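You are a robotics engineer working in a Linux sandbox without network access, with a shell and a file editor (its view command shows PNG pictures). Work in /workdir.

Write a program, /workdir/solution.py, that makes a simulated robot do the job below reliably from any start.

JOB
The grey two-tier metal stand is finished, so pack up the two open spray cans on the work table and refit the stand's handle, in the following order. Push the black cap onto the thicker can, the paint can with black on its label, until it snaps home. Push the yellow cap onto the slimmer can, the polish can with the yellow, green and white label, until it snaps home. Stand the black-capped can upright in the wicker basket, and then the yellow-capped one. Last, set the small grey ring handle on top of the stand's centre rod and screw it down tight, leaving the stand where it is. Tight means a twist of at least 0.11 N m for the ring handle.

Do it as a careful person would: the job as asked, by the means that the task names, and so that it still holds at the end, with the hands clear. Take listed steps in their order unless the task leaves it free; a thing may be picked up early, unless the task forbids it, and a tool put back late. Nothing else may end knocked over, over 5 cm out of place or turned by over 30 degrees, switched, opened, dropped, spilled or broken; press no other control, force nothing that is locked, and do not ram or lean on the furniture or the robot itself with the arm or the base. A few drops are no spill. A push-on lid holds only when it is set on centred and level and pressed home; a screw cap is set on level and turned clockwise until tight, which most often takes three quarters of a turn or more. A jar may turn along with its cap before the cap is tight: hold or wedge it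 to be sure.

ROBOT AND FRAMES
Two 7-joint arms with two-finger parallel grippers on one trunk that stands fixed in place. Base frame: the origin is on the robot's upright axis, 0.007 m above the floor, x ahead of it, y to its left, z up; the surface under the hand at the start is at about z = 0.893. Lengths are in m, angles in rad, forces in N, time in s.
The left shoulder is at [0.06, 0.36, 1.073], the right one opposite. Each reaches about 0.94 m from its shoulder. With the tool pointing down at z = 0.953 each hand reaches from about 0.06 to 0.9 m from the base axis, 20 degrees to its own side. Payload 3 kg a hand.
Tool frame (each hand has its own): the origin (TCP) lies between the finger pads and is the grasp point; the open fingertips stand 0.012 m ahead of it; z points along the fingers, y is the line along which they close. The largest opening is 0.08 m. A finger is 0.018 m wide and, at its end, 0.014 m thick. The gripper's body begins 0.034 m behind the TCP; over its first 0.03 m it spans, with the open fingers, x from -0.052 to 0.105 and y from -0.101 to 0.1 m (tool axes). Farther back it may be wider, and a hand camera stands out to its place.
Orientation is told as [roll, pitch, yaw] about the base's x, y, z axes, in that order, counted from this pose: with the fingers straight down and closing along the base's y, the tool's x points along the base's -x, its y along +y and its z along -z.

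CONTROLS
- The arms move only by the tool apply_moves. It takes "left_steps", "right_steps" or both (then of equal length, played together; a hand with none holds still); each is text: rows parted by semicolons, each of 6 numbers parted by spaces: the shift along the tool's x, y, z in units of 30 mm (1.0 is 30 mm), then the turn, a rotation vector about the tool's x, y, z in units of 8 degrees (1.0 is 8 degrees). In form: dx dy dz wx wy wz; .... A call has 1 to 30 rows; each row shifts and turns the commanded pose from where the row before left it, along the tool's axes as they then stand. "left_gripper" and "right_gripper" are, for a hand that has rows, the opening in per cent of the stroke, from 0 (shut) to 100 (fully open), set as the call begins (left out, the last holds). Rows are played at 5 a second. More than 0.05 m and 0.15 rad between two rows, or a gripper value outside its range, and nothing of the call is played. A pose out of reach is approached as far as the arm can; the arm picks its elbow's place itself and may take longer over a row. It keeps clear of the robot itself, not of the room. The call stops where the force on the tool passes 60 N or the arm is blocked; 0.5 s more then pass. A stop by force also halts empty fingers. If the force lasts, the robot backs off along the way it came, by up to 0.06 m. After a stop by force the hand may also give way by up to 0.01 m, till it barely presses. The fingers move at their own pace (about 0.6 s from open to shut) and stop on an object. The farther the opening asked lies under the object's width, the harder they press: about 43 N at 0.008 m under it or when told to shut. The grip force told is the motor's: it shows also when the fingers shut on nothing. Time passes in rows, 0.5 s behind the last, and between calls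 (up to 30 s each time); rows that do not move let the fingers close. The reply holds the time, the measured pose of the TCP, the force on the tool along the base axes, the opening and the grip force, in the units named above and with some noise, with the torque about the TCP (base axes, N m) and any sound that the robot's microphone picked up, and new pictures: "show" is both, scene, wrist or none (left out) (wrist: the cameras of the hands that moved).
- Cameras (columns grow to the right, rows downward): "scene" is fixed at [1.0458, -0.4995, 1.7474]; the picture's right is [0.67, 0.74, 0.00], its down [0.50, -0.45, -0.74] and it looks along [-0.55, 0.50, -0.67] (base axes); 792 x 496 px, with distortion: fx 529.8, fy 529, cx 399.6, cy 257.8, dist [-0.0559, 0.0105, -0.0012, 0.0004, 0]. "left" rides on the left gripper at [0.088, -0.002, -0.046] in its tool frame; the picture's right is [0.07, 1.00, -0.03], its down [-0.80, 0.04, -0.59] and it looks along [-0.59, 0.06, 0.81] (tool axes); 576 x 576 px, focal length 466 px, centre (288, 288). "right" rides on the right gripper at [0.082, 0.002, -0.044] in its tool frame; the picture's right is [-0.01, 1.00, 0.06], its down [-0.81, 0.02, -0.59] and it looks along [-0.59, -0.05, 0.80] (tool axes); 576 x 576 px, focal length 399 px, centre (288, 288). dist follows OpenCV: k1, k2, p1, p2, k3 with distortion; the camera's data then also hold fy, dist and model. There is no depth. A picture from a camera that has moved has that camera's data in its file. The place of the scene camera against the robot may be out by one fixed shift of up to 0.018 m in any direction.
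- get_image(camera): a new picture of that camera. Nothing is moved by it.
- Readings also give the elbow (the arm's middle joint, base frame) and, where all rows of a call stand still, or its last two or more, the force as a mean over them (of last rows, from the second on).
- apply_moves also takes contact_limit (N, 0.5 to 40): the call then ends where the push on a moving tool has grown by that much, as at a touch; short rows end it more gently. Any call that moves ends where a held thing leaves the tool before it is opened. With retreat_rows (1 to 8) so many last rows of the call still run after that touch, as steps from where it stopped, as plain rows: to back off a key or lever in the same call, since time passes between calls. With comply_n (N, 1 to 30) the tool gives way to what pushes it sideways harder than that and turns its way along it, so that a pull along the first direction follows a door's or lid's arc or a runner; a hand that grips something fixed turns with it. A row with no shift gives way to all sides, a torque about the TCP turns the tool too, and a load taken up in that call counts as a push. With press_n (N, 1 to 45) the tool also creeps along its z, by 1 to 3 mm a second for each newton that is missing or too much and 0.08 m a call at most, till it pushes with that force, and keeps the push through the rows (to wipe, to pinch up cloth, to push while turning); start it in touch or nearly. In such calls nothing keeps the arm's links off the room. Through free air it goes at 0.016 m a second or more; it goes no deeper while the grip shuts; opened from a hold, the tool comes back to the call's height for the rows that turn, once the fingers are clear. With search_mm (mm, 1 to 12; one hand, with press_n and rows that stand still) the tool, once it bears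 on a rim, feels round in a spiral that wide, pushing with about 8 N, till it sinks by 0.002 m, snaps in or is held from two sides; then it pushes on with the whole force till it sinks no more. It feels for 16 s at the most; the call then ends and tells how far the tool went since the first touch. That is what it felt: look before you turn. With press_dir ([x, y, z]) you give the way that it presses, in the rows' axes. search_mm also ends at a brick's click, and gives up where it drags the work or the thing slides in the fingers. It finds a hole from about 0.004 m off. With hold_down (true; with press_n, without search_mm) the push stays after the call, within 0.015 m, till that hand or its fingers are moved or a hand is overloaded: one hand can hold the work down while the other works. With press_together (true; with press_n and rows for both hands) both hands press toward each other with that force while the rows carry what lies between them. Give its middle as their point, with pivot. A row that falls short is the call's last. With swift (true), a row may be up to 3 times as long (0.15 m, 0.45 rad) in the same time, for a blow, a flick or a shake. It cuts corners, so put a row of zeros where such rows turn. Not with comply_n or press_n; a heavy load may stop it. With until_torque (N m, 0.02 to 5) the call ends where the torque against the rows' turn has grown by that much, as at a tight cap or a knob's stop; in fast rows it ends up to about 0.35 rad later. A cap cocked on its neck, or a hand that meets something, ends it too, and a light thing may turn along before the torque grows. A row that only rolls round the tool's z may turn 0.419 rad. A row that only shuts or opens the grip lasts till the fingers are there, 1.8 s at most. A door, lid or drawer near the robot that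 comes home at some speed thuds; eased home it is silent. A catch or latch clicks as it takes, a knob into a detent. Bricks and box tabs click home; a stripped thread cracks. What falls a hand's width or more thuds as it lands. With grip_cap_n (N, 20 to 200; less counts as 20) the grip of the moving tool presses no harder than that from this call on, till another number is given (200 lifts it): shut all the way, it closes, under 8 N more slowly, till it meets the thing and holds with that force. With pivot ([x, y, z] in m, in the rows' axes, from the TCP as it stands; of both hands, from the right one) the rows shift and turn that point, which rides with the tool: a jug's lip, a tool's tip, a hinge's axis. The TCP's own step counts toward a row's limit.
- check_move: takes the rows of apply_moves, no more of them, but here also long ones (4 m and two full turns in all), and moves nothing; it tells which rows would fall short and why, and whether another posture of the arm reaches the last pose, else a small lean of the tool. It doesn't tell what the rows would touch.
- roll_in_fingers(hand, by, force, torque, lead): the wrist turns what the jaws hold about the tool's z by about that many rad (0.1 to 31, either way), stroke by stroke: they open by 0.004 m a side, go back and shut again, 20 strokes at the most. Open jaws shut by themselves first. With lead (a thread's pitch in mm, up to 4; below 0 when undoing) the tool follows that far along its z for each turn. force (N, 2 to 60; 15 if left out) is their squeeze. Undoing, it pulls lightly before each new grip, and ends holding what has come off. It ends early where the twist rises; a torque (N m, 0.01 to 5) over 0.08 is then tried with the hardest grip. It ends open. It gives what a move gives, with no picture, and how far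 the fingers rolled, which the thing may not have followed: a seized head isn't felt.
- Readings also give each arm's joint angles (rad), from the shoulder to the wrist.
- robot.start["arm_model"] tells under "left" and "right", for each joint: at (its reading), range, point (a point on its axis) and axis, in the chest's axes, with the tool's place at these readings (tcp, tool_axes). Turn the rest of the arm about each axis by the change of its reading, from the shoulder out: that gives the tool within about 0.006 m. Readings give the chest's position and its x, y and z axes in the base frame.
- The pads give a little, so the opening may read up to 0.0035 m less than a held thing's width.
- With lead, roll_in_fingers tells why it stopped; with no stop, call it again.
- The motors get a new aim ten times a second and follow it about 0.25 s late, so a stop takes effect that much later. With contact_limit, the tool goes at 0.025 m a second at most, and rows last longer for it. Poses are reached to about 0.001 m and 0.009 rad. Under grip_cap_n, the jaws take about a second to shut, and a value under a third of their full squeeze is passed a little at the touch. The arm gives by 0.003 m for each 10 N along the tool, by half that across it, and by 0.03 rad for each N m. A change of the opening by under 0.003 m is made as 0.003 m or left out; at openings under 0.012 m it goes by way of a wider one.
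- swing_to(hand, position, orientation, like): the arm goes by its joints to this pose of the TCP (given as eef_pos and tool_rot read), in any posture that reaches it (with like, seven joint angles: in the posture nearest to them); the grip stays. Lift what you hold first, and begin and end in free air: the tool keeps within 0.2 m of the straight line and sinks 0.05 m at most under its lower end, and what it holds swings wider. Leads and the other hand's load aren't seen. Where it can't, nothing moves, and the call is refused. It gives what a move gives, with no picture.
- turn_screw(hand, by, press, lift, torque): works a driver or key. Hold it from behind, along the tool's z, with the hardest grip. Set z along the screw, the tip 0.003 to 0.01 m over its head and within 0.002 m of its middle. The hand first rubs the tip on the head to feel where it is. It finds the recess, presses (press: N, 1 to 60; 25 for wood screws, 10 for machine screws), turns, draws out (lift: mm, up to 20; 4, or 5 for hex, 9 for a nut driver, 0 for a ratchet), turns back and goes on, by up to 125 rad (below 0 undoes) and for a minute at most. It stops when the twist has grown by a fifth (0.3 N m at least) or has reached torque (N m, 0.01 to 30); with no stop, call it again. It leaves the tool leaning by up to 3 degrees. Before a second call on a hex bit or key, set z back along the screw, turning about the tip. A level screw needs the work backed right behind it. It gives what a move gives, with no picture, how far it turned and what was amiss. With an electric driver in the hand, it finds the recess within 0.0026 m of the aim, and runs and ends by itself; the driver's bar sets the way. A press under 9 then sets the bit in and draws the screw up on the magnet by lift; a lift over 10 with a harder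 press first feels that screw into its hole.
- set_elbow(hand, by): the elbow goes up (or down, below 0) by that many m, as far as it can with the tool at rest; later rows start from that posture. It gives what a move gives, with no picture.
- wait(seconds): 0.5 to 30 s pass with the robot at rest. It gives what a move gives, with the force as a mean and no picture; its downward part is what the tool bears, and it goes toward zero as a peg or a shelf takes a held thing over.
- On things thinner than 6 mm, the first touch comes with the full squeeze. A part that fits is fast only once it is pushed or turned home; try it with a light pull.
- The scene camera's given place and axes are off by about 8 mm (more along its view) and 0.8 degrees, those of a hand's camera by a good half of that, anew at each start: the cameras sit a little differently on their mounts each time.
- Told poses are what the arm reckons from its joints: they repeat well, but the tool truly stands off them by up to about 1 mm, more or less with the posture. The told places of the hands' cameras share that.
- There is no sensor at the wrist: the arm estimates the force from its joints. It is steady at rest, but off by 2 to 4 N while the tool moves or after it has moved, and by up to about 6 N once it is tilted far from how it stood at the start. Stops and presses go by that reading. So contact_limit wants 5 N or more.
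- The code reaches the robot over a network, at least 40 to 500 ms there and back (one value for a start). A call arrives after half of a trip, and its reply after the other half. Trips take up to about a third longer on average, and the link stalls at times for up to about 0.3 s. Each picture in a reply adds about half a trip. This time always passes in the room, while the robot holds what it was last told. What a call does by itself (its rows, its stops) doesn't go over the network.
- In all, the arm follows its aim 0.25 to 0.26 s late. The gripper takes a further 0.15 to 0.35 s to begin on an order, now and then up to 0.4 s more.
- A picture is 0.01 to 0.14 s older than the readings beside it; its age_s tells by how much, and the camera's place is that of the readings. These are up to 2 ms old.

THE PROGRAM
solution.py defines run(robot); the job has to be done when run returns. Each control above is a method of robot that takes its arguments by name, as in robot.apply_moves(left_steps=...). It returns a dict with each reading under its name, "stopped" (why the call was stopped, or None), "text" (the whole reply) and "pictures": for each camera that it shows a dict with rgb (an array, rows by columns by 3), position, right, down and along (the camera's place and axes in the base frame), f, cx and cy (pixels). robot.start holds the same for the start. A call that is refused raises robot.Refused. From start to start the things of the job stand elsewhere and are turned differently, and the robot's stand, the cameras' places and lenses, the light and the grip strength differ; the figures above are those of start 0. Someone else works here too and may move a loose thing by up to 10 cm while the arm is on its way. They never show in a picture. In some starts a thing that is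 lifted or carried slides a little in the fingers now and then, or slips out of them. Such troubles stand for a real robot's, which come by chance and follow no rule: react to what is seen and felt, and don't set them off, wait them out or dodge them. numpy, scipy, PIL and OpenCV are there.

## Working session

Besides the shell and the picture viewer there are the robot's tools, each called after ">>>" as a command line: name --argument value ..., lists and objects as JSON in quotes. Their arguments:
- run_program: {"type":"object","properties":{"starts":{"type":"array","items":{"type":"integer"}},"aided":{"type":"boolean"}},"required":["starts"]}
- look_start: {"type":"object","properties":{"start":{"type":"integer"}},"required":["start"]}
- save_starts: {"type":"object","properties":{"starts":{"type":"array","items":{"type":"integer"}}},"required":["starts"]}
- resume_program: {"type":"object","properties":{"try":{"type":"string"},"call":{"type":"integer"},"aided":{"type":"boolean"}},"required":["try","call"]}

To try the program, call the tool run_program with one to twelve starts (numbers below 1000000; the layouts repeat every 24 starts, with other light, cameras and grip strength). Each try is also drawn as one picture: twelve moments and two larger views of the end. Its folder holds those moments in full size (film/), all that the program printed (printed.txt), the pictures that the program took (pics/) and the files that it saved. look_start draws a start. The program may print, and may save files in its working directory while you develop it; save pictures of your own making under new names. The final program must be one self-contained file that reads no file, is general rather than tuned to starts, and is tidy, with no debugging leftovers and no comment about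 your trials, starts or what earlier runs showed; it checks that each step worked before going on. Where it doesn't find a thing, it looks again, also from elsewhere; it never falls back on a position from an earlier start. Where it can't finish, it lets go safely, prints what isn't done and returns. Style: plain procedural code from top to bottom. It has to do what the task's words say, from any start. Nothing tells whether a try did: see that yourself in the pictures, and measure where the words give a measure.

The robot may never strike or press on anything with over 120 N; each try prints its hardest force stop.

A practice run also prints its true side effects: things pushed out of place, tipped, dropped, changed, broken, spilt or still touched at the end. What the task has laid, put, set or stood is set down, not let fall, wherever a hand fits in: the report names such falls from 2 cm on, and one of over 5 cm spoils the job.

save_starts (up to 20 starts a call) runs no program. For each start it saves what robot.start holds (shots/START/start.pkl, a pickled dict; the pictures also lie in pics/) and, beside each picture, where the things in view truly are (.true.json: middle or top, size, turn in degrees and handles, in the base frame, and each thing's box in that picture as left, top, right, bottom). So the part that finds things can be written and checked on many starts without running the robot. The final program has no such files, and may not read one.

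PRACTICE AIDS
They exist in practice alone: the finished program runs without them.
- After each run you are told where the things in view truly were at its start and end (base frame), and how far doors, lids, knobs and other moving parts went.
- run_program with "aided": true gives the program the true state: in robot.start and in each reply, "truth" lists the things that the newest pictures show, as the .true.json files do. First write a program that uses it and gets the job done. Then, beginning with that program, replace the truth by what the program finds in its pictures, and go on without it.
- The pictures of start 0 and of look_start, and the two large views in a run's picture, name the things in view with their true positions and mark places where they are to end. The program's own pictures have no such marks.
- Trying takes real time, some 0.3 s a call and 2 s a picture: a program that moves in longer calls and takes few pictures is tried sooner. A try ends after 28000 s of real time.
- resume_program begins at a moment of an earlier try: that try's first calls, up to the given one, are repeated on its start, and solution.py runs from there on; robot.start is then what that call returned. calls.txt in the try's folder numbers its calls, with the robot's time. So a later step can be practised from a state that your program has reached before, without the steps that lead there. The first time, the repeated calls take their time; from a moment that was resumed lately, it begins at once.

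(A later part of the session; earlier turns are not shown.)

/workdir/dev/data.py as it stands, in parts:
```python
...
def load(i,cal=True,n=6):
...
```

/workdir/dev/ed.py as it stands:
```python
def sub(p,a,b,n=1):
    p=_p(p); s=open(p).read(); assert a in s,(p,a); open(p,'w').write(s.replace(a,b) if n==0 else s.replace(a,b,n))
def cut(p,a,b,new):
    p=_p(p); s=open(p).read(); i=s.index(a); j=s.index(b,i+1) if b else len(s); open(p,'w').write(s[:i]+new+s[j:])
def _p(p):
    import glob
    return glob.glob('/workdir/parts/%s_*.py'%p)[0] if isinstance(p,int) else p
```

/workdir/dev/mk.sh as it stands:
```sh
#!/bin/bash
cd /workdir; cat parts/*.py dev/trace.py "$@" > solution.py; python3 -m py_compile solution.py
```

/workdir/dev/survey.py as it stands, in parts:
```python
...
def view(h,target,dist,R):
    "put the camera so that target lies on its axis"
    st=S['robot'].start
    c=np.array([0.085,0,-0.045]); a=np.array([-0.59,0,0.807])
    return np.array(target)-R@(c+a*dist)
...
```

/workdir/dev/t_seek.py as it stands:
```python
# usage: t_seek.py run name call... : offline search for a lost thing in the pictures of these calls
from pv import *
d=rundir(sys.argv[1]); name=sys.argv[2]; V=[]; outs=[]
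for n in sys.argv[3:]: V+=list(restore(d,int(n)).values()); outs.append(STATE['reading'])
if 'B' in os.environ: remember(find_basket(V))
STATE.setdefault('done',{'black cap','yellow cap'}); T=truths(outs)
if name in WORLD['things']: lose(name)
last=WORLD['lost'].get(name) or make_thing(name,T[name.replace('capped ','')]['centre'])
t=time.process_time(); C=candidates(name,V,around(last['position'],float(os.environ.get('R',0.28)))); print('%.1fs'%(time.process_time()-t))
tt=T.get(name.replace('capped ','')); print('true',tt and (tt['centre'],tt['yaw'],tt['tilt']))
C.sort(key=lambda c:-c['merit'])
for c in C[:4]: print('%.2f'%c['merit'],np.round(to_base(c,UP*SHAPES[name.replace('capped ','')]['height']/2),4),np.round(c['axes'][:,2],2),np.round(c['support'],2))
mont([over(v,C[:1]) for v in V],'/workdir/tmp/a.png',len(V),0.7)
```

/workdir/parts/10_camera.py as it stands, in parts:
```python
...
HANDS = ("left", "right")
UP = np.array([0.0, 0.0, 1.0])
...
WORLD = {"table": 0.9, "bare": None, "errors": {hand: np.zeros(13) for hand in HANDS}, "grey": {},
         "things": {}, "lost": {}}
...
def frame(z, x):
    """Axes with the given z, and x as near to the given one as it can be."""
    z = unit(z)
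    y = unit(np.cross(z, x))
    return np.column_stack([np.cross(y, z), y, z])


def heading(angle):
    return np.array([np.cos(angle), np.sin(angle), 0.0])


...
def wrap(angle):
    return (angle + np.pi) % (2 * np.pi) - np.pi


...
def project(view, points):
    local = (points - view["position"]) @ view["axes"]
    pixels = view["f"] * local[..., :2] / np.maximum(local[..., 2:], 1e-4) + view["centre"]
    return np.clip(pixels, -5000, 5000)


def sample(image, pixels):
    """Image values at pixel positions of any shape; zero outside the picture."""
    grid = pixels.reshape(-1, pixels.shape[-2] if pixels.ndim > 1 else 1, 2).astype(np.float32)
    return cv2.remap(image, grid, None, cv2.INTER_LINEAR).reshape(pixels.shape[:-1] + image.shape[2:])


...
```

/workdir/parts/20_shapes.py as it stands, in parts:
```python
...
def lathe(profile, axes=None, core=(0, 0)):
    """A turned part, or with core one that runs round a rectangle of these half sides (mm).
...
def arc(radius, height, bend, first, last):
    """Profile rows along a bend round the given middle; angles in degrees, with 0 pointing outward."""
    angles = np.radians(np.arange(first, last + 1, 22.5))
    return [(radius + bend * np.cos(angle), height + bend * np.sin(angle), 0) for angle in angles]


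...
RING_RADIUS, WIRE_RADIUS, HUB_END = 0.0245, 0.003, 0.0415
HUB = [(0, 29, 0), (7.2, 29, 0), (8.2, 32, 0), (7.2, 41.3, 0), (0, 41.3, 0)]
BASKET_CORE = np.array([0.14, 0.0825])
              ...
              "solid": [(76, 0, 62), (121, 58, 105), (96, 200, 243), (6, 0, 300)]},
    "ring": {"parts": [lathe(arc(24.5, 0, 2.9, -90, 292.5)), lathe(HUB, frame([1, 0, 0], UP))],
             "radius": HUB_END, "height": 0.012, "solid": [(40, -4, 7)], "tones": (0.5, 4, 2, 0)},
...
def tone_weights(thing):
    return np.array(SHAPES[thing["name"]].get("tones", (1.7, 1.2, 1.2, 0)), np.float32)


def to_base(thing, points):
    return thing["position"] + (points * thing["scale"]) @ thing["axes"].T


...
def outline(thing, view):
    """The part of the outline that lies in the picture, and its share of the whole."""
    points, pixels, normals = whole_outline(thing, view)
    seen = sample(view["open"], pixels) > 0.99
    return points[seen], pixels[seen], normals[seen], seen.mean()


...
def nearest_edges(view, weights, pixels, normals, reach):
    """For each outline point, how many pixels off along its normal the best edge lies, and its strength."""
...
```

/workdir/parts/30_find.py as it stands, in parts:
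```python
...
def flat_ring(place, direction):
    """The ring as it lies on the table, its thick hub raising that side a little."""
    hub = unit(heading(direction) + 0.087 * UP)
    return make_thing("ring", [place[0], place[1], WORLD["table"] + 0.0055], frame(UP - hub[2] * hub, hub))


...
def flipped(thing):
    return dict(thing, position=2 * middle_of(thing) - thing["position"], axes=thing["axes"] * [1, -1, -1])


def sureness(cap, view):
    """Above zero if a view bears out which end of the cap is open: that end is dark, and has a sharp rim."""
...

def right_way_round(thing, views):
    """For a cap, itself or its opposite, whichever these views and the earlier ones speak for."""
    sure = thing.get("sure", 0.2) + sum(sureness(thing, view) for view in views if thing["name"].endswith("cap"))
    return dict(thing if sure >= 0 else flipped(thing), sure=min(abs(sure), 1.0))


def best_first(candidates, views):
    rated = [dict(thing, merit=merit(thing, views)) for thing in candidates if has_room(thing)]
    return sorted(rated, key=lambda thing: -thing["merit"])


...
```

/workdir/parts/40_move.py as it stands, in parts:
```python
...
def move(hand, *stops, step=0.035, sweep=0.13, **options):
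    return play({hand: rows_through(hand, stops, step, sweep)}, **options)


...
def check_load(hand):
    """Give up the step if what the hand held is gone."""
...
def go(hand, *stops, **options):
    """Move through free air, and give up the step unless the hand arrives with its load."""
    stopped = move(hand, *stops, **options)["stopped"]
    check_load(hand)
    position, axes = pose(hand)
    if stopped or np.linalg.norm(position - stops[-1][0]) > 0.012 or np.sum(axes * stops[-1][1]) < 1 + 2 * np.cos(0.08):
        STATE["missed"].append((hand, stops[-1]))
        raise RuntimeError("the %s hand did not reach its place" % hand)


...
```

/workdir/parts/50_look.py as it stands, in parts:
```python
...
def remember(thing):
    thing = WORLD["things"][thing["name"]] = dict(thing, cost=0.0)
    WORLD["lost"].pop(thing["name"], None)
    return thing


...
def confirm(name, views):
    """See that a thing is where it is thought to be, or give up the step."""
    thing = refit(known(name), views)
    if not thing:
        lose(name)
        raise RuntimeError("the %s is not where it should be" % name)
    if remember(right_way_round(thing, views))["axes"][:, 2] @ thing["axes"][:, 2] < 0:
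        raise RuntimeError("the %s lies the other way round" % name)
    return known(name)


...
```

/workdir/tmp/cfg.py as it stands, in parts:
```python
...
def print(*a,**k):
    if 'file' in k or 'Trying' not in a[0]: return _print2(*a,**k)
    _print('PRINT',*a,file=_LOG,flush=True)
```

```bash
cd /workdir/dev && cat > e_.py <<'E'
from ed import *
sub(20,'''    "ring": {"parts": [lathe(arc(24.5, 0, 2.9, -90, 292.5)), lathe(HUB, frame([1, 0, 0], UP))],''','''    "hub": {"parts": [HUB]},
    "ring": {"parts": [lathe(arc(24.5, 0, 2.9, -90, 292.5)), HUB],''')
sub(20,'HUB = [(0, 29, 0), (7.2, 29, 0), (8.2, 32, 0), (7.2, 41.3, 0), (0, 41.3, 0)]','HUB = lathe([(0, 29, 0), (7.2, 29, 0), (8.2, 32, 0), (7.2, 41.3, 0), (0, 41.3, 0)], frame([1, 0, 0], UP))')
cut(30,'def right_way_round','def best_first','''def hub_likeness(ring, view):
    """How plainly a view shows a hub where this ring has it: edges, and the wire's colour within them only."""
    _, pixels, normals, share = outline(dict(ring, name="hub"), view)
    if share < 0.9:
        return 0.0
    loop = to_base(ring, RING_RADIUS * np.array([heading(angle) for angle in np.arange(0, 6.2, 0.2)]))
    wire, middle = np.median(sample(view["tones"], project(view, loop)), axis=0), pixels.mean(axis=0)
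    tones = sample(view["tones"], middle + np.multiply.outer([0.5, 1.4], pixels - middle))
    within, beyond = np.minimum(np.linalg.norm((tones - wire) * tone_weights(ring), axis=2), 0.4).mean(axis=1)
    reach = max(2.0, 0.0015 * view["f"] / np.linalg.norm(ring["position"] - view["position"]))
    gap, strength = nearest_edges(view, tone_weights(ring), pixels, normals, reach)
    return np.mean(strength * (np.abs(gap) < 0.65 * reach)) + 2 * (beyond - within)


def hub_found(ring, views):
    """The lying ring, turned if the views show its hub much more plainly elsewhere."""
    rings = [ring] + [flat_ring(ring["position"], angle) for angle in np.arange(0, 6.28, 0.05)]
    scores = [sum(hub_likeness(one, view) for view in views) for one in rings]
    return dict(ring, axes=rings[np.argmax(scores)]["axes"]) if max(scores) > 1.2 * scores[0] + 0.25 else ring


def right_way_round(thing, views):
    """A thing turned the way that the views speak for; a cap's open end is weighed with the earlier views too."""
    if thing["name"] == "ring":
        return hub_found(thing, views)
    sure = thing.get("sure", 0.2) + sum(sureness(thing, view) for view in views if thing["name"].endswith("cap"))
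    return dict(thing if sure >= 0 else flipped(thing), sure=min(abs(sure), 1.0))


''')
sub(50,'''    if remember(right_way_round(thing, views))["axes"][:, 2] @ thing["axes"][:, 2] < 0:
        raise RuntimeError("the %s lies the other way round" % name)''','''    if np.sum(remember(right_way_round(thing, views))["axes"] * thing["axes"]) < 2.85:
        raise RuntimeError("the %s lies another way round" % name)''')
sub(40,'''    stopped = move(hand, *stops, **options)["stopped"]
    check_load(hand)
''','''    stopped = move(hand, *stops, **options)["stopped"]
    for side in HANDS:
        check_load(side)
''')
E
python3 e_.py; grep -n "HUB\b" ../parts/*.py | cut -c1-80; head -8 pv.py; cat > t_hub3.py <<'E'
from pv import *
D=pickle.load(open('/workdir/tmp/hubset.pkl','rb')); R=[]
for o in D:
    WORLD['table']=o['table']; y=np.radians(o['truth']['yaw']+90); y+=np.pi*((o['truth']['centre']-o['pos'])@heading(y)<0)
    A=np.arange(0,6.28,0.05); s=np.array([sum(hub_likeness(flat_ring(o['pos'],a),v) for v in o['views']) for a in A]); e=abs(wrap(A-y))
    R.append((len(o['views']),s[e<0.08].max(),s[e>0.35].max()))
R=np.array(R)
for m in (R[:,0]==1,R[:,0]>1): print(m.sum(),np.percentile(R[m,1],[0,5,50]).round(2),np.percentile(R[m,2],[50,95,100]).round(2),np.sort(R[m,1]-1.2*R[m,2])[:5].round(2))
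E
cd ..; dev/mk.sh; cd dev; python3 t_hub3.py
```

```text
../parts/20_shapes.py:42:HUB = lathe([(0, 29, 0), (7.2, 29, 0), (8.2, 32, 0), (7
../parts/20_shapes.py:59:    "hub": {"parts": [HUB]},
../parts/20_shapes.py:60:    "ring": {"parts": [lathe(arc(24.5, 0, 2.9, -90, 292
# usage: pv.py rundir cols scale call[:hand] ...   draws the pictures of those calls with the outlines of the known things
from data import *
def restore(d,n):
    p=pickle.load(open('%s/p%03d.pkl'%(d,n),'rb')); WORLD.update(p['world']); STATE.update(p['state'],reading=p['reading'])
    return {h:make_view(h,q) for h,q in p['reading']['pictures'].items() if h in HANDS}
def rundir(s): return sorted(glob.glob('/workdir/runs/*%s'%s))[-1]
def over(v,things,tag=''):
    im=np.ascontiguousarray(v['rgb'][...,::-1]); im=np.clip(im*min(2.5,110/im.mean()),0,255).astype(np.uint8)
121 [0.46 0.85 1.16] [0.22 0.44 0.6 ] [0.06 0.15 0.28 0.3  0.41]
31 [1.75 1.98 3.62] [0.74 2.07 2.56] [0.83 0.86 0.96 1.85 2.15]
```

```bash
cd /workdir/dev && cat > e_.py <<'E'
from ed import *
sub(30,'''    return dict(ring, axes=rings[np.argmax(scores)]["axes"]) if max(scores) > 1.2 * scores[0] + 0.25 else ring''','''    plainer = scores[0] and max(scores) > 1.2 * scores[0] + 0.25
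    return dict(ring, axes=rings[np.argmax(scores)]["axes"]) if plainer else ring''')
sub(90,'< 12:','< 16:')
E
python3 e_.py; cd ..; dev/mk.sh; cd dev; python3 t_seek.py 041_start32 ring 330 333 336 | tail -3
```

```text
0.25 [0.7849 0.0146 0.9158] [0.06 0.06 1.  ] [0.19 0.17 0.32]
0.22 [ 0.728  -0.0038  0.9158] [ 0.03 -0.08  1.  ] [0.19 0.26 0.19]
0.19 [0.8384 0.1176 0.9158] [-0.   -0.09  1.  ] [0.2  0.17 0.15]
```

>>> run_program --starts '[35,54,55,56,100,101,102,103,104,105,106,107]' --aided true

```text
start 35: the program ran to its end; ended at 666 s after 258 calls; force stops 0; side effects: none; picture: runs/042_start35/film.png
truly, at the start (base frame, m): spray can middle [0.688, -0.026, 0.988], turned -14.0 degrees; furniture polish can middle [0.93, 0.052, 1.002], turned -57.0 degrees; wicker basket top [0.712, -0.49, 0.929], turned 76.0 degrees; two-tier stand middle [0.652, 0.438, 1.052], turned 101.0 degrees
truly, at the end (base frame, m): spray can middle [0.741, -0.387, 1.005], turned -55.0 degrees; furniture polish can middle [0.734, -0.524, 1.03], turned 111.0 degrees; wicker basket top [0.712, -0.49, 0.929], turned 76.0 degrees; two-tier stand middle [0.654, 0.437, 1.052], turned 90.0 degrees; ring handle middle [0.654, 0.437, 1.238], turned -47.0 degrees

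start 54: the program ran to its end; ended at 630 s after 287 calls; force stops 0; side effects: none; picture: runs/042_start54/film.png
truly, at the start (base frame, m): spray can middle [0.875, -0.064, 1.001], turned 116.0 degrees; furniture polish can middle [0.658, 0.17, 1.01], turned 60.0 degrees; wicker basket top [0.609, -0.327, 0.913], turned -174.0 degrees; two-tier stand middle [0.458, 0.376, 1.055], turned 173.0 degrees; wicker basket middle [0.609, -0.327, 0.971], turned -174.0 degrees; plastic scraper middle [0.63, -0.571, 0.918], turned 104.0 degrees; lid middle [0.529, -0.112, 0.933], turned 91.0 degrees
truly, at the end (base frame, m): spray can middle [0.529, -0.368, 1.009], turned -4.0 degrees; furniture polish can middle [0.693, -0.284, 1.018], turned 62.0 degrees; two-tier stand middle [0.462, 0.379, 1.055], turned 174.0 degrees; ring handle middle [0.462, 0.379, 1.24], turned -28.0 degrees; lid middle [0.529, -0.368, 1.099], turned 34.0 degrees

start 55: the program ran to its end; ended at 581 s after 234 calls; force stops 0; side effects: none; picture: runs/042_start55/film.png
truly, at the start (base frame, m): spray can middle [0.874, -0.1, 0.99], turned 86.0 degrees; furniture polish can middle [0.647, 0.089, 0.996], turned -38.0 degrees; wicker basket top [0.539, -0.306, 0.907], turned -175.0 degrees; two-tier stand middle [0.578, 0.265, 1.049], turned -84.0 degrees
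truly, at the end (base frame, m): spray can middle [0.448, -0.282, 0.998], turned 150.0 degrees; furniture polish can middle [0.569, -0.265, 1.004], turned -21.0 degrees; wicker basket top [0.539, -0.306, 0.907], turned -175.0 degrees; two-tier stand middle [0.579, 0.265, 1.049], turned -84.0 degrees; ring handle middle [0.579, 0.265, 1.235], turned -40.0 degrees; lid middle [0.448, -0.282, 1.083], turned 179.0 degrees; lid middle [0.569, -0.265, 1.096], turned 114.0 degrees

start 56: the program ran to its end; ended at 651 s after 261 calls; force stops 0; side effects: none; picture: runs/042_start56/film.png
truly, at the start (base frame, m): spray can middle [0.748, -0.087, 0.989], turned 13.0 degrees; furniture polish can middle [0.86, 0.019, 1.005], turned -81.0 degrees; wicker basket top [0.68, -0.476, 0.933], turned 103.0 degrees; two-tier stand middle [0.557, 0.446, 1.055], turned 10.0 degrees
truly, at the end (base frame, m): spray can middle [0.661, -0.371, 1.007], turned -15.0 degrees; furniture polish can middle [0.713, -0.498, 1.034], turned -88.0 degrees; wicker basket top [0.68, -0.476, 0.933], turned 103.0 degrees; two-tier stand middle [0.558, 0.446, 1.055], turned 11.0 degrees; ring handle middle [0.558, 0.446, 1.24], turned -31.0 degrees

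start 100: the program ran to its end; ended at 900 s after 375 calls; force stops 0; side effects: none; picture: runs/042_start100/film.png
truly, at the start (base frame, m): spray can middle [0.903, -0.186, 0.979], turned 159.0 degrees; furniture polish can middle [0.787, 0.168, 0.981], turned -68.0 degrees; wicker basket top [0.626, -0.322, 0.899], turned -179.0 degrees; two-tier stand middle [0.72, 0.414, 1.04], turned 177.0 degrees
truly, at the end (base frame, m): spray can middle [0.532, -0.363, 0.987], turned 72.0 degrees; furniture polish can middle [0.661, -0.282, 0.989], turned -31.0 degrees; wicker basket top [0.626, -0.322, 0.899], turned -179.0 degrees; two-tier stand middle [0.716, 0.403, 1.04], turned 165.0 degrees; lid middle [0.532, -0.363, 1.07], turned 24.0 degrees; ring handle middle [0.716, 0.403, 1.226], turned -52.0 degrees
Trying again, since the yellow cap did not snap home.
Trying again, since the yellow cap has come off its can.
Trying again, since the yellow cap is not where it should be.
Trying again, since the yellow capped can is not where it should be.

start 101: the program ran to its end; ended at 234 s after 97 calls; force stops 0; side effects: none; picture: runs/042_start101/film.png
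truly, at the start (base frame, m): spray can middle [0.673, 0.03, 0.977], turned -156.0 degrees; furniture polish can middle [0.837, 0.019, 0.996], turned 167.0 degrees; wicker basket top [0.718, -0.551, 0.92], turned 94.0 degrees; two-tier stand middle [0.499, 0.38, 1.043], turned -175.0 degrees
truly, at the end (base frame, m): spray can middle [0.673, 0.03, 0.977], turned -156.0 degrees; furniture polish can middle [0.837, 0.019, 0.996], turned 167.0 degrees; wicker basket top [0.718, -0.551, 0.92], turned 94.0 degrees; two-tier stand middle [0.509, 0.389, 1.043], turned -174.0 degrees
Trying again, since the black cap slipped out of the fingers.
Trying again, since the black cap slipped out of the fingers.
Trying again, since the left hand did not reach its place.
Trying again, since there is no room for the black cap.
Trying again, since there is no room for the black cap.
Trying again, since there is no room for the black cap.
Trying again, since there is no room for the black cap.
Trying again, since there is no room for the black cap.
Trying again, since there is no room for the black cap.
Trying again, since there is no room for the black cap.
Trying again, since there is no room for the black cap.
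Trying again, since there is no room for the black cap.
Trying again, since there is no room for the black cap.
Trying again, since there is no room for the black cap.
Trying again, since there is no room for the black cap.
Trying again, since there is no room for the black cap.
While clearing the left hand: there is no room for the black cap.
Not done: push the black cap onto the paint can.
Not done: push the yellow cap onto the polish can.
Not done: stand the black-capped can in the basket.
Not done: stand the yellow-capped can in the basket.
Not done: set the ring handle on the stand's rod.
Not done: screw the ring handle down tight.

start 102: the program ran to its end; ended at 623 s after 293 calls; force stops 0; side effects: none; picture: runs/042_start102/film.png
truly, at the start (base frame, m): spray can middle [0.875, -0.064, 1.001], turned 116.0 degrees; furniture polish can middle [0.658, 0.17, 1.01], turned 60.0 degrees; wicker basket top [0.609, -0.327, 0.913], turned -174.0 degrees; two-tier stand middle [0.452, 0.375, 1.055], turned 173.0 degrees; wicker basket middle [0.609, -0.327, 0.971], turned -174.0 degrees; lid middle [0.544, 0.059, 0.933], turned 137.0 degrees; ring handle middle [0.472, 0.187, 0.911], turned 53.0 degrees
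truly, at the end (base frame, m): spray can middle [0.532, -0.366, 1.009], turned -1.0 degrees; furniture polish can middle [0.668, -0.289, 1.018], turned 65.0 degrees; two-tier stand middle [0.458, 0.383, 1.055], turned 177.0 degrees; ring handle middle [0.458, 0.383, 1.24], turned -24.0 degrees; lid middle [0.532, -0.366, 1.099], turned 37.0 degrees

start 103: the program ran to its end; ended at 550 s after 253 calls; force stops 0; side effects: none; picture: runs/042_start103/film.png
truly, at the start (base frame, m): spray can middle [0.874, -0.1, 0.99], turned 86.0 degrees; furniture polish can middle [0.647, 0.089, 0.996], turned -38.0 degrees; wicker basket top [0.539, -0.306, 0.907], turned -175.0 degrees; two-tier stand middle [0.578, 0.265, 1.049], turned -84.0 degrees; lid middle [0.477, -0.15, 0.926], turned 71.0 degrees
truly, at the end (base frame, m): spray can middle [0.447, -0.283, 0.998], turned 152.0 degrees; furniture polish can middle [0.569, -0.269, 1.004], turned -18.0 degrees; wicker basket top [0.539, -0.306, 0.907], turned -175.0 degrees; two-tier stand middle [0.58, 0.265, 1.049], turned -85.0 degrees; ring handle middle [0.58, 0.265, 1.235], turned -41.0 degrees; lid middle [0.447, -0.283, 1.083], turned -179.0 degrees; lid middle [0.569, -0.269, 1.096], turned 116.0 degrees

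start 104: the program ran to its end; ended at 585 s after 256 calls; force stops 0; side effects: none; picture: runs/042_start104/film.png
truly, at the start (base frame, m): spray can middle [0.748, -0.087, 0.989], turned 13.0 degrees; furniture polish can middle [0.86, 0.019, 1.005], turned -81.0 degrees; wicker basket top [0.68, -0.476, 0.933], turned 102.0 degrees; two-tier stand middle [0.557, 0.446, 1.055], turned 10.0 degrees
truly, at the end (base frame, m): spray can middle [0.659, -0.37, 1.007], turned 4.0 degrees; furniture polish can middle [0.709, -0.5, 1.034], turned -92.0 degrees; wicker basket top [0.68, -0.476, 0.933], turned 102.0 degrees; two-tier stand middle [0.555, 0.446, 1.055], turned 3.0 degrees; ring handle middle [0.555, 0.446, 1.24], turned -39.0 degrees

start 105: the program ran to its end; ended at 723 s after 301 calls; force stops 0; side effects: none; picture: runs/042_start105/film.png
truly, at the start (base frame, m): spray can middle [0.719, -0.046, 0.987], turned -61.0 degrees; furniture polish can middle [0.877, -0.024, 0.992], turned 141.0 degrees; wicker basket top [0.705, -0.485, 0.925], turned 72.0 degrees; two-tier stand middle [0.468, 0.389, 1.047], turned -176.0 degrees
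truly, at the end (base frame, m): spray can middle [0.743, -0.38, 1.004], turned -47.0 degrees; furniture polish can middle [0.682, -0.569, 1.028], turned 58.0 degrees; wicker basket top [0.705, -0.485, 0.925], turned 72.0 degrees; two-tier stand middle [0.47, 0.393, 1.047], turned 179.0 degrees; ring handle middle [0.47, 0.393, 1.233], turned -34.0 degrees

start 106: the program ran to its end; ended at 943 s after 363 calls; force stops 0; side effects: none; picture: runs/042_start106/film.png
truly, at the start (base frame, m): spray can middle [0.961, -0.26, 1.004], turned 100.0 degrees; furniture polish can middle [0.936, -0.027, 1.015], turned 84.0 degrees; wicker basket top [0.679, -0.32, 0.917], turned -174.0 degrees; two-tier stand middle [0.699, 0.31, 1.06], turned -168.0 degrees; wicker basket middle [0.679, -0.32, 0.97], turned -174.0 degrees
truly, at the end (base frame, m): spray can middle [0.765, -0.342, 1.011], turned 148.0 degrees; furniture polish can middle [0.646, -0.322, 1.022], turned 10.0 degrees; two-tier stand middle [0.698, 0.3, 1.06], turned -178.0 degrees; ring handle middle [0.698, 0.3, 1.245], turned -53.0 degrees; lid middle [0.646, -0.322, 1.122], turned -140.0 degrees
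Trying again, since the black can slipped out of the fingers.
Trying again, since the right hand did not reach its place.
Trying again, since the yellow capped can slipped out of the fingers.

start 107: the program ran to its end; ended at 688 s after 308 calls; force stops 0; side effects: none; picture: runs/042_start107/film.png
truly, at the start (base frame, m): spray can middle [0.688, -0.026, 0.988], turned -14.0 degrees; furniture polish can middle [0.93, 0.052, 1.002], turned -57.0 degrees; wicker basket top [0.726, -0.501, 0.929], turned 82.0 degrees; two-tier stand middle [0.652, 0.438, 1.052], turned 101.0 degrees
truly, at the end (base frame, m): spray can middle [0.741, -0.43, 1.008], turned -15.0 degrees; furniture polish can middle [0.675, -0.581, 1.039], turned 18.0 degrees; wicker basket top [0.726, -0.502, 0.929], turned 82.0 degrees; two-tier stand middle [0.655, 0.44, 1.052], turned 75.0 degrees; ring handle middle [0.655, 0.44, 1.238], turned -62.0 degrees
Trying again, since the ring slipped out of the fingers.
```

```bash
cd /workdir; ls; ls runs | tail -15; wc -l parts/*.py; cat dev/l.sh dev/scr.sh
```

```text
__pycache__
dev
parts
pics
runs
shots
solution.py
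start0
tmp
041_start32
041_start33
041_start34
042_start100
042_start101
042_start102
042_start103
042_start104
042_start105
042_start106
042_start107
042_start35
042_start54
042_start55
042_start56
   241 parts/10_camera.py
   206 parts/20_shapes.py
   241 parts/25_room.py
   281 parts/30_find.py
   173 parts/40_move.py
   215 parts/50_look.py
   320 parts/60_handle.py
   182 parts/70_cans.py
   203 parts/80_ring.py
    68 parts/90_job.py
  2130 total
#!/bin/bash
# usage: l.sh rundir [from [to]] : compact log
d=$(ls -d /workdir/runs/*$1 | tail -1)
awk -v a=${2:-0} -v b=${3:-9999} '{ if ($1 ~ /^[0-9]+$/) n=$1; if (n>=a && n<=b) print }' $d/log.txt | if [ -z "$Q" ]; then sed 's/ q \[[^]]*\]//'; else cat; fi | sed 's/^ *//; s/-0\([] ]\)/0\1/g' | grep -E -v "${X:-^$}"
#!/bin/bash
for d in /workdir/runs/$1*; do echo "${d##*_start}: $(grep -E 'press<screw_by' $d/log.txt | sed -E 's/.*l \[[^]]*\] \[([^ ]*) ([^ ]*) ([^]]*)\] F \[([^ ]*) ([^ ]*) ([^]]*)\] Tz([^ ]*) w[0-9.]* q [^]]*\](.*)/\3\8/; s/ .*torque.*/S/; s/ hard.*//' | tail -${2:-16} | tr '\n' ' ')"; done
```

```bash
cd /workdir; cat parts/90_job.py parts/80_ring.py
```

```text
# ---------------------------------------------------------------- the job

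def put_aside(hand):
    """Set what the hand holds on a free spot of the table."""
    load = held_thing(hand)
    spots = free_spots(dict(load, position=np.append(load["position"][:2], WORLD["table"])), count=3)
    if load["name"] == "ring":
        flat = [flat_ring(spot, angle) for spot in spots for angle in np.arange(0, 6.2, np.pi / 8)]
        on_hub = [dict(ring, position=ring["position"] + UP * 0.04, axes=ring["axes"] @ turn([0, 1.3, 0]), cost=3.0)
                  for ring in flat]
        set_down(hand, flat + on_hub)
    else:
        lying = [dict(place, cost=place["cost"] + 3) for place in sum(resting_places(load, spots, np.pi / 2, 18), [])]
        set_down(hand, upright_places(load, spots) + lying)


def let_go_safely():
    """Set down what the hands still hold, if need be right where they are, and bring them clear."""
    for hand in HANDS:
        for step in (put_aside, lower_and_let_go, park):
            if hand in STATE["held"] or step is park:
                try:
                    step(hand)
                except (RuntimeError, LookupError, STATE["robot"].Refused) as trouble:
                    print("While clearing the %s hand: %s." % (hand, trouble))


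# The parts of the job in their order: name, what it asks, and the step that does it with its arguments.
JOB = [("look", "find the things on the table", first_look),
       ("black cap", "push the black cap onto the paint can", cap_can, "black"),
       ("yellow cap", "push the yellow cap onto the polish can", cap_can, "yellow"),
       ("black can", "stand the black-capped can in the basket", pack_can, "black"),
       ("yellow can", "stand the yellow-capped can in the basket", pack_can, "yellow"),
       ("ring", "set the ring handle on the stand's rod", set_ring_on),
       ("tight", "screw the ring handle down tight", screw_ring)]


def parts_left():
    return [part for part in JOB if part[0] not in STATE["done"]]


def clear_hands(part):
    """Put aside what the hands hold. A cap or the pinched ring that this part needs is kept for two more tries."""
    for hand, load in list(STATE["held"].items()):
        load["kept"] = load.get("kept", 0) + 1
        if load["name"] != part or load["kept"] > 2 or not (part.endswith("cap") or load["opening"] == PINCH_OPENING):
            put_aside(hand)


def run(robot):
    STATE.update(robot=robot, reading=robot.start)
    STATE["model"] = {hand: {key: np.array(value) for key, value in robot.start["arm_model"][hand].items()}
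                      for hand in HANDS}
    tries = []
    while parts_left() and tries.count(parts_left()[0]) < 16:
        tries.append(parts_left()[0])
        name, _, step, *arguments = tries[-1]
        try:
            clear_hands(name)
            step(*arguments)
        except (RuntimeError, robot.Refused) as trouble:
            print("Trying again, since %s." % trouble)
        except (LookupError, ValueError) as trouble:
            print("Giving up, since %s." % trouble)
            break
    let_go_safely()
    for part in parts_left():
        print("Not done: %s." % part[1])
# ---------------------------------------------------------------- the ring handle

HUB_OPENING, WIRE_OPENING, PINCH_OPENING = 0.036, 0.024, 0.04
SCREW_PUSH, TIGHT = 42, 0.25
# How the ring lies in the hand that pinches the top of its loop, with the hub pointing along the fingers.
PINCHED = {"position": UP * (RING_RADIUS - 0.004), "axes": frame([0, 1, 0], UP), "opening": PINCH_OPENING}


def flat_grip(spot, direction, opening, width, tilt=0.0):
    """How the ring lies in a hand that took it from above at this spot, with the fingertips just off the table."""
    ring = flat_ring((0, 0), 0.0)
    height = WORLD["table"] + 0.0015 + 0.012 * np.cos(tilt) + 0.008 * abs(np.sin(tilt))
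    axes = frame(-UP, heading(direction)) @ turn([0, tilt, 0])
    position = np.append(to_base(ring, spot)[:2] - 0.009 * axes[:2, 2], height)
    return dict(in_frame(ring, (position, axes)), opening=opening, width=width)


def hub_grip():
    return flat_grip(np.array([0.038, 0, 0]), 0.0, HUB_OPENING, 0.016)


def hub_plans(ring):
    return grip_plans([hub_grip()], [ring], [ring], ("right",))


def lay_ring_ready():
    """Take the ring by its wire and lay it where the right hand has room to take its hub."""
    ring = known("ring")
    places = [flat_ring(spot, angle) for spot in free_spots(ring, 0.68, 2) for angle in np.arange(0, 6.2, np.pi / 8)]
    places = [dict(place, cost=plan["cost"]) for place in places for plan in hub_plans(place)]
    for tilts in ((0.0,), (-0.2, 0.2), (-0.45, 0.45)):
        grips = [flat_grip(RING_RADIUS * heading(angle), angle + side * np.pi / 2, WIRE_OPENING, 0.007, tilt)
                 for angle in np.radians(np.arange(60, 301, 15)) for side in (-1, 1) for tilt in tilts]
        plans = grip_plans(grips, [ring], places)
        if plans:
            break
    set_down(take("ring", plans), places)


def measure_ring(hand, views):
    """See how the ring lies between the pads."""
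    ring, _ = fit_load(hand, views, (0.004, 0.003, 0.003, 0.002, 0.002), 0.6)
    if backing(ring, 1) > 0.4 and abs(ring["position"][1]) < 0.006:
        STATE["held"][hand] = dict(ring, position=ring["position"] * [1, 0, 1])
    return held_thing(hand)


def pinch_approach(at):
    """Where the left hand looks at the ring from aside, waits, and pinches it, with the right hand at this pose."""
    pinch = tool_for(PINCHED, from_frame(STATE["held"]["right"], at))
    return [shifted(backed(pinch, 0.09), 0.06 * at[1][:, 2]), backed(pinch, 0.09), pinch]


def meeting_places():
    """Poses of the right hand, low and well over the table first, at which both hands have room for the ring."""
    spots = sorted(itertools.product((0.6, 0.55, 0.5, 0.45), (0.0, -0.05, -0.1, -0.15), (0.2, 0.24, 0.28, 0.34)),
                   key=lambda spot: abs(spot[0] - 0.57) + 0.2 * abs(spot[1] + 0.05) + spot[2])
    places = [(spot + UP * WORLD["table"], frame([0, 1, -1], [0, -1, -1])) for spot in spots]
    rooms = [np.hstack([margins(hand, poses, hand_balls(PINCH_OPENING), all_but(), False) for hand, poses in
                        (("right", [at, backed(at, 0.1)]), ("left", pinch_approach(at)))]) for at in places]
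    return [at for at, (gaps, spares) in zip(places, rooms) if gaps.min() > 0.03 and spares.min() > 0]


def hand_over():
    """The right hand shows the ring by its hub, and the left pinches the top of its loop."""
    travel("right", [[at] for at in meeting_places()])
    set_fingers("left", PINCH_OPENING)
    aside, ready, _ = pinch_approach(pose("right"))
    travel("left", [[aside, ready]])
    views = look("left")
    go("left", ready)
    at = tool_for(PINCHED, measure_ring("right", views + look("left")))
    go("left", backed(at, 0.04), step=0.015)
    go("left", at, step=0.01, contact_limit=10)
    width = set_fingers("left", 0.0)
    if not 0.003 < width < 0.01:
        let_go("left", PINCH_OPENING)
        raise RuntimeError("the left hand missed the ring")
    STATE["held"]["left"] = dict(STATE["held"].pop("right"), width=width, **PINCHED)
    let_go("right", HUB_OPENING, 0.1)
    measure_ring("left", look(*HANDS))


def rod_top():
    return to_base(known("stand"), UP * SHAPES["stand"]["height"])


def seated_ring(facing):
    """The ring with its hub on the stand's rod and its loop facing this way."""
    return make_thing("ring", rod_top() + UP * HUB_END, frame(heading(facing), -UP))


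def look_at_rod():
    """Both hands' views, from just over the stand's rod and from beside it; the stand is measured in them."""
    top = rod_top()
    towards, above = bearing(shoulder("right") - top), top + UP * (HUB_END + RING_RADIUS + 0.025)
    travel("left", [[(above, oriented([0, 0, 0], towards + np.pi / 2 + spin))] for spin in (0.0, 0.3, -0.3)])
    point_camera("right", top + UP * 0.03, [top + heading(towards + angle) * away + UP * height
                                            for angle in (-0.2, 0, 0.2) for away in (0.24, 0.3, 0.38)
                                            for height in (0.08, 0.14)])
    views = look(*HANDS)
    confirm("stand", views)
    return views


def turning_rows(stand, angle, sweep):
    """Rows that turn the tool clockwise about the rod of the stand, which is given in the tool's frame."""
    count = int(angle / sweep) + 1
    step = -stand["axes"][:, 2] * angle / count
    return [row_between((np.zeros(3), np.eye(3)), (stand["position"] - turn(step) @ stand["position"], turn(step)))] * count


def thread_holds():
    """Pull lightly on the ring, and see whether the stand follows."""
    start, heights = pose("left"), []
    for lift in (0.0, 0.006, 0.012):
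        move("left", shifted(start, UP * lift), step=0.002)
        guesses = [changed(known("stand"), np.eye(9)[2] * up) for up in np.arange(0, lift + 0.001, 0.002)]
        heights.append(fit_best(guesses, look("right"), RISE, (0.003, 0.002, 0.002))["position"][2])
        if lift and heights[-1] - heights[0] > 0.4 * lift:
            move("left", start, step=0.002)
            return True
    return False


def start_thread():
    """Lower the ring onto the rod and give it its first part of a turn; let go of it once it holds."""
    ring = measure_ring("left", look_at_rod())
    at = tool_for(STATE["held"]["left"], seated_ring(bearing(ring["axes"][:, 2])))
    go("left", shifted(at, UP * 0.012), step=0.005, sweep=0.05)
    if not touch_down("left", at, 0.006):
        rise("left", 0.04)
        raise RuntimeError("the ring missed the rod")
    rows = turning_rows(in_frame(known("stand"), pose("left")), 1.3, 0.1)
    press("left", 12, still(4))
    press("left", 12, rows)
    press("left", 1, still(6))
    if not thread_holds():
        rise("left", 0.03)
        raise RuntimeError("the ring's thread did not take")
    remember(held_thing("left"))
    del STATE["held"]["left"]
    set_fingers("left", WIDE_OPEN)


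def set_ring_on():
    if not holder("ring"):
        if not any(plan["cost"] < 2.0 for plan in hub_plans(known("ring"))):
            lay_ring_ready()
        take("ring", hub_plans(known("ring")))
    if holder("ring") == "right":
        hand_over()
    start_thread()
    STATE["done"].add("ring")


def find_ring_on_rod():
    views = [unhidden(view, seated_ring(0.0)) for view in look_at_rod()]
    ring = fit_best([seated_ring(facing) for facing in np.arange(0, np.pi, 0.1)], views, RISE + SLIDE, (0.002, 0.0015))
    if backing(ring, 1) < 0.3:
        STATE["done"].discard("ring")
        raise RuntimeError("the ring is not on the rod")
    return ring


def screw_by(angle):
    """Turn the ring on by this angle; tells whether it came tight before that.

    The push keeps the light stand from turning along. One rise of the twist may be noise; five in a row are not.
    """
    stand, rises = in_frame(known("stand"), pose("left")), 0
    end = lean_and_spin("left", *pose("left"))[1] - angle
    for _ in range(12):
        remaining = lean_and_spin("left", *pose("left"))[1] - end
        if rises == 5 or (remaining < 0.05 and not rises):
            break
        press("left", SCREW_PUSH, still(5))
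        rows = turning_rows(stand, 0.14, 0.02) if rises else turning_rows(stand, remaining, 0.112)
        rises = rises + 1 if "torque" in (press("left", SCREW_PUSH, rows, until_torque=TIGHT)["stopped"] or "") else 0
    press("left", 1, still(8))
    return rises == 5


def screw_ring():
    """Screw the ring down in half turns, with the fingers across its loop and the palm on top of it."""
    ring = WORLD["things"].pop("ring", None) or find_ring_on_rod()
    middle = rod_top() + UP * (HUB_END + RING_RADIUS + WIRE_RADIUS + PALM[0, 2])
    end = bearing(shoulder("right") - middle) + 0.27
    for angle in [(bearing(ring["axes"][:, 2]) - end) % np.pi] + [np.pi] * 8:
        at = (middle, oriented([0, 0, 0], end + angle))
        move("left", shifted(pose("left"), UP * 0.004), shifted(at, UP * 0.008), sweep=0.14)
        touched = touch_down("left", at, 0.012)
        if not touched or abs(set_fingers("left", 0.0) - 2 * (RING_RADIUS + WIRE_RADIUS)) > 0.008:
            let_go("left", distance=0.06)
            raise RuntimeError("the fingers did not close across the ring's loop")
        middle = np.append(middle[:2], pose("left")[0][2])
        if screw_by(angle):
            STATE["done"].add("tight")
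            break
        set_fingers("left", WIDE_OPEN)
    let_go("left", distance=0.09)
    if "tight" not in STATE["done"]:
        raise LookupError("the ring did not come tight")
```

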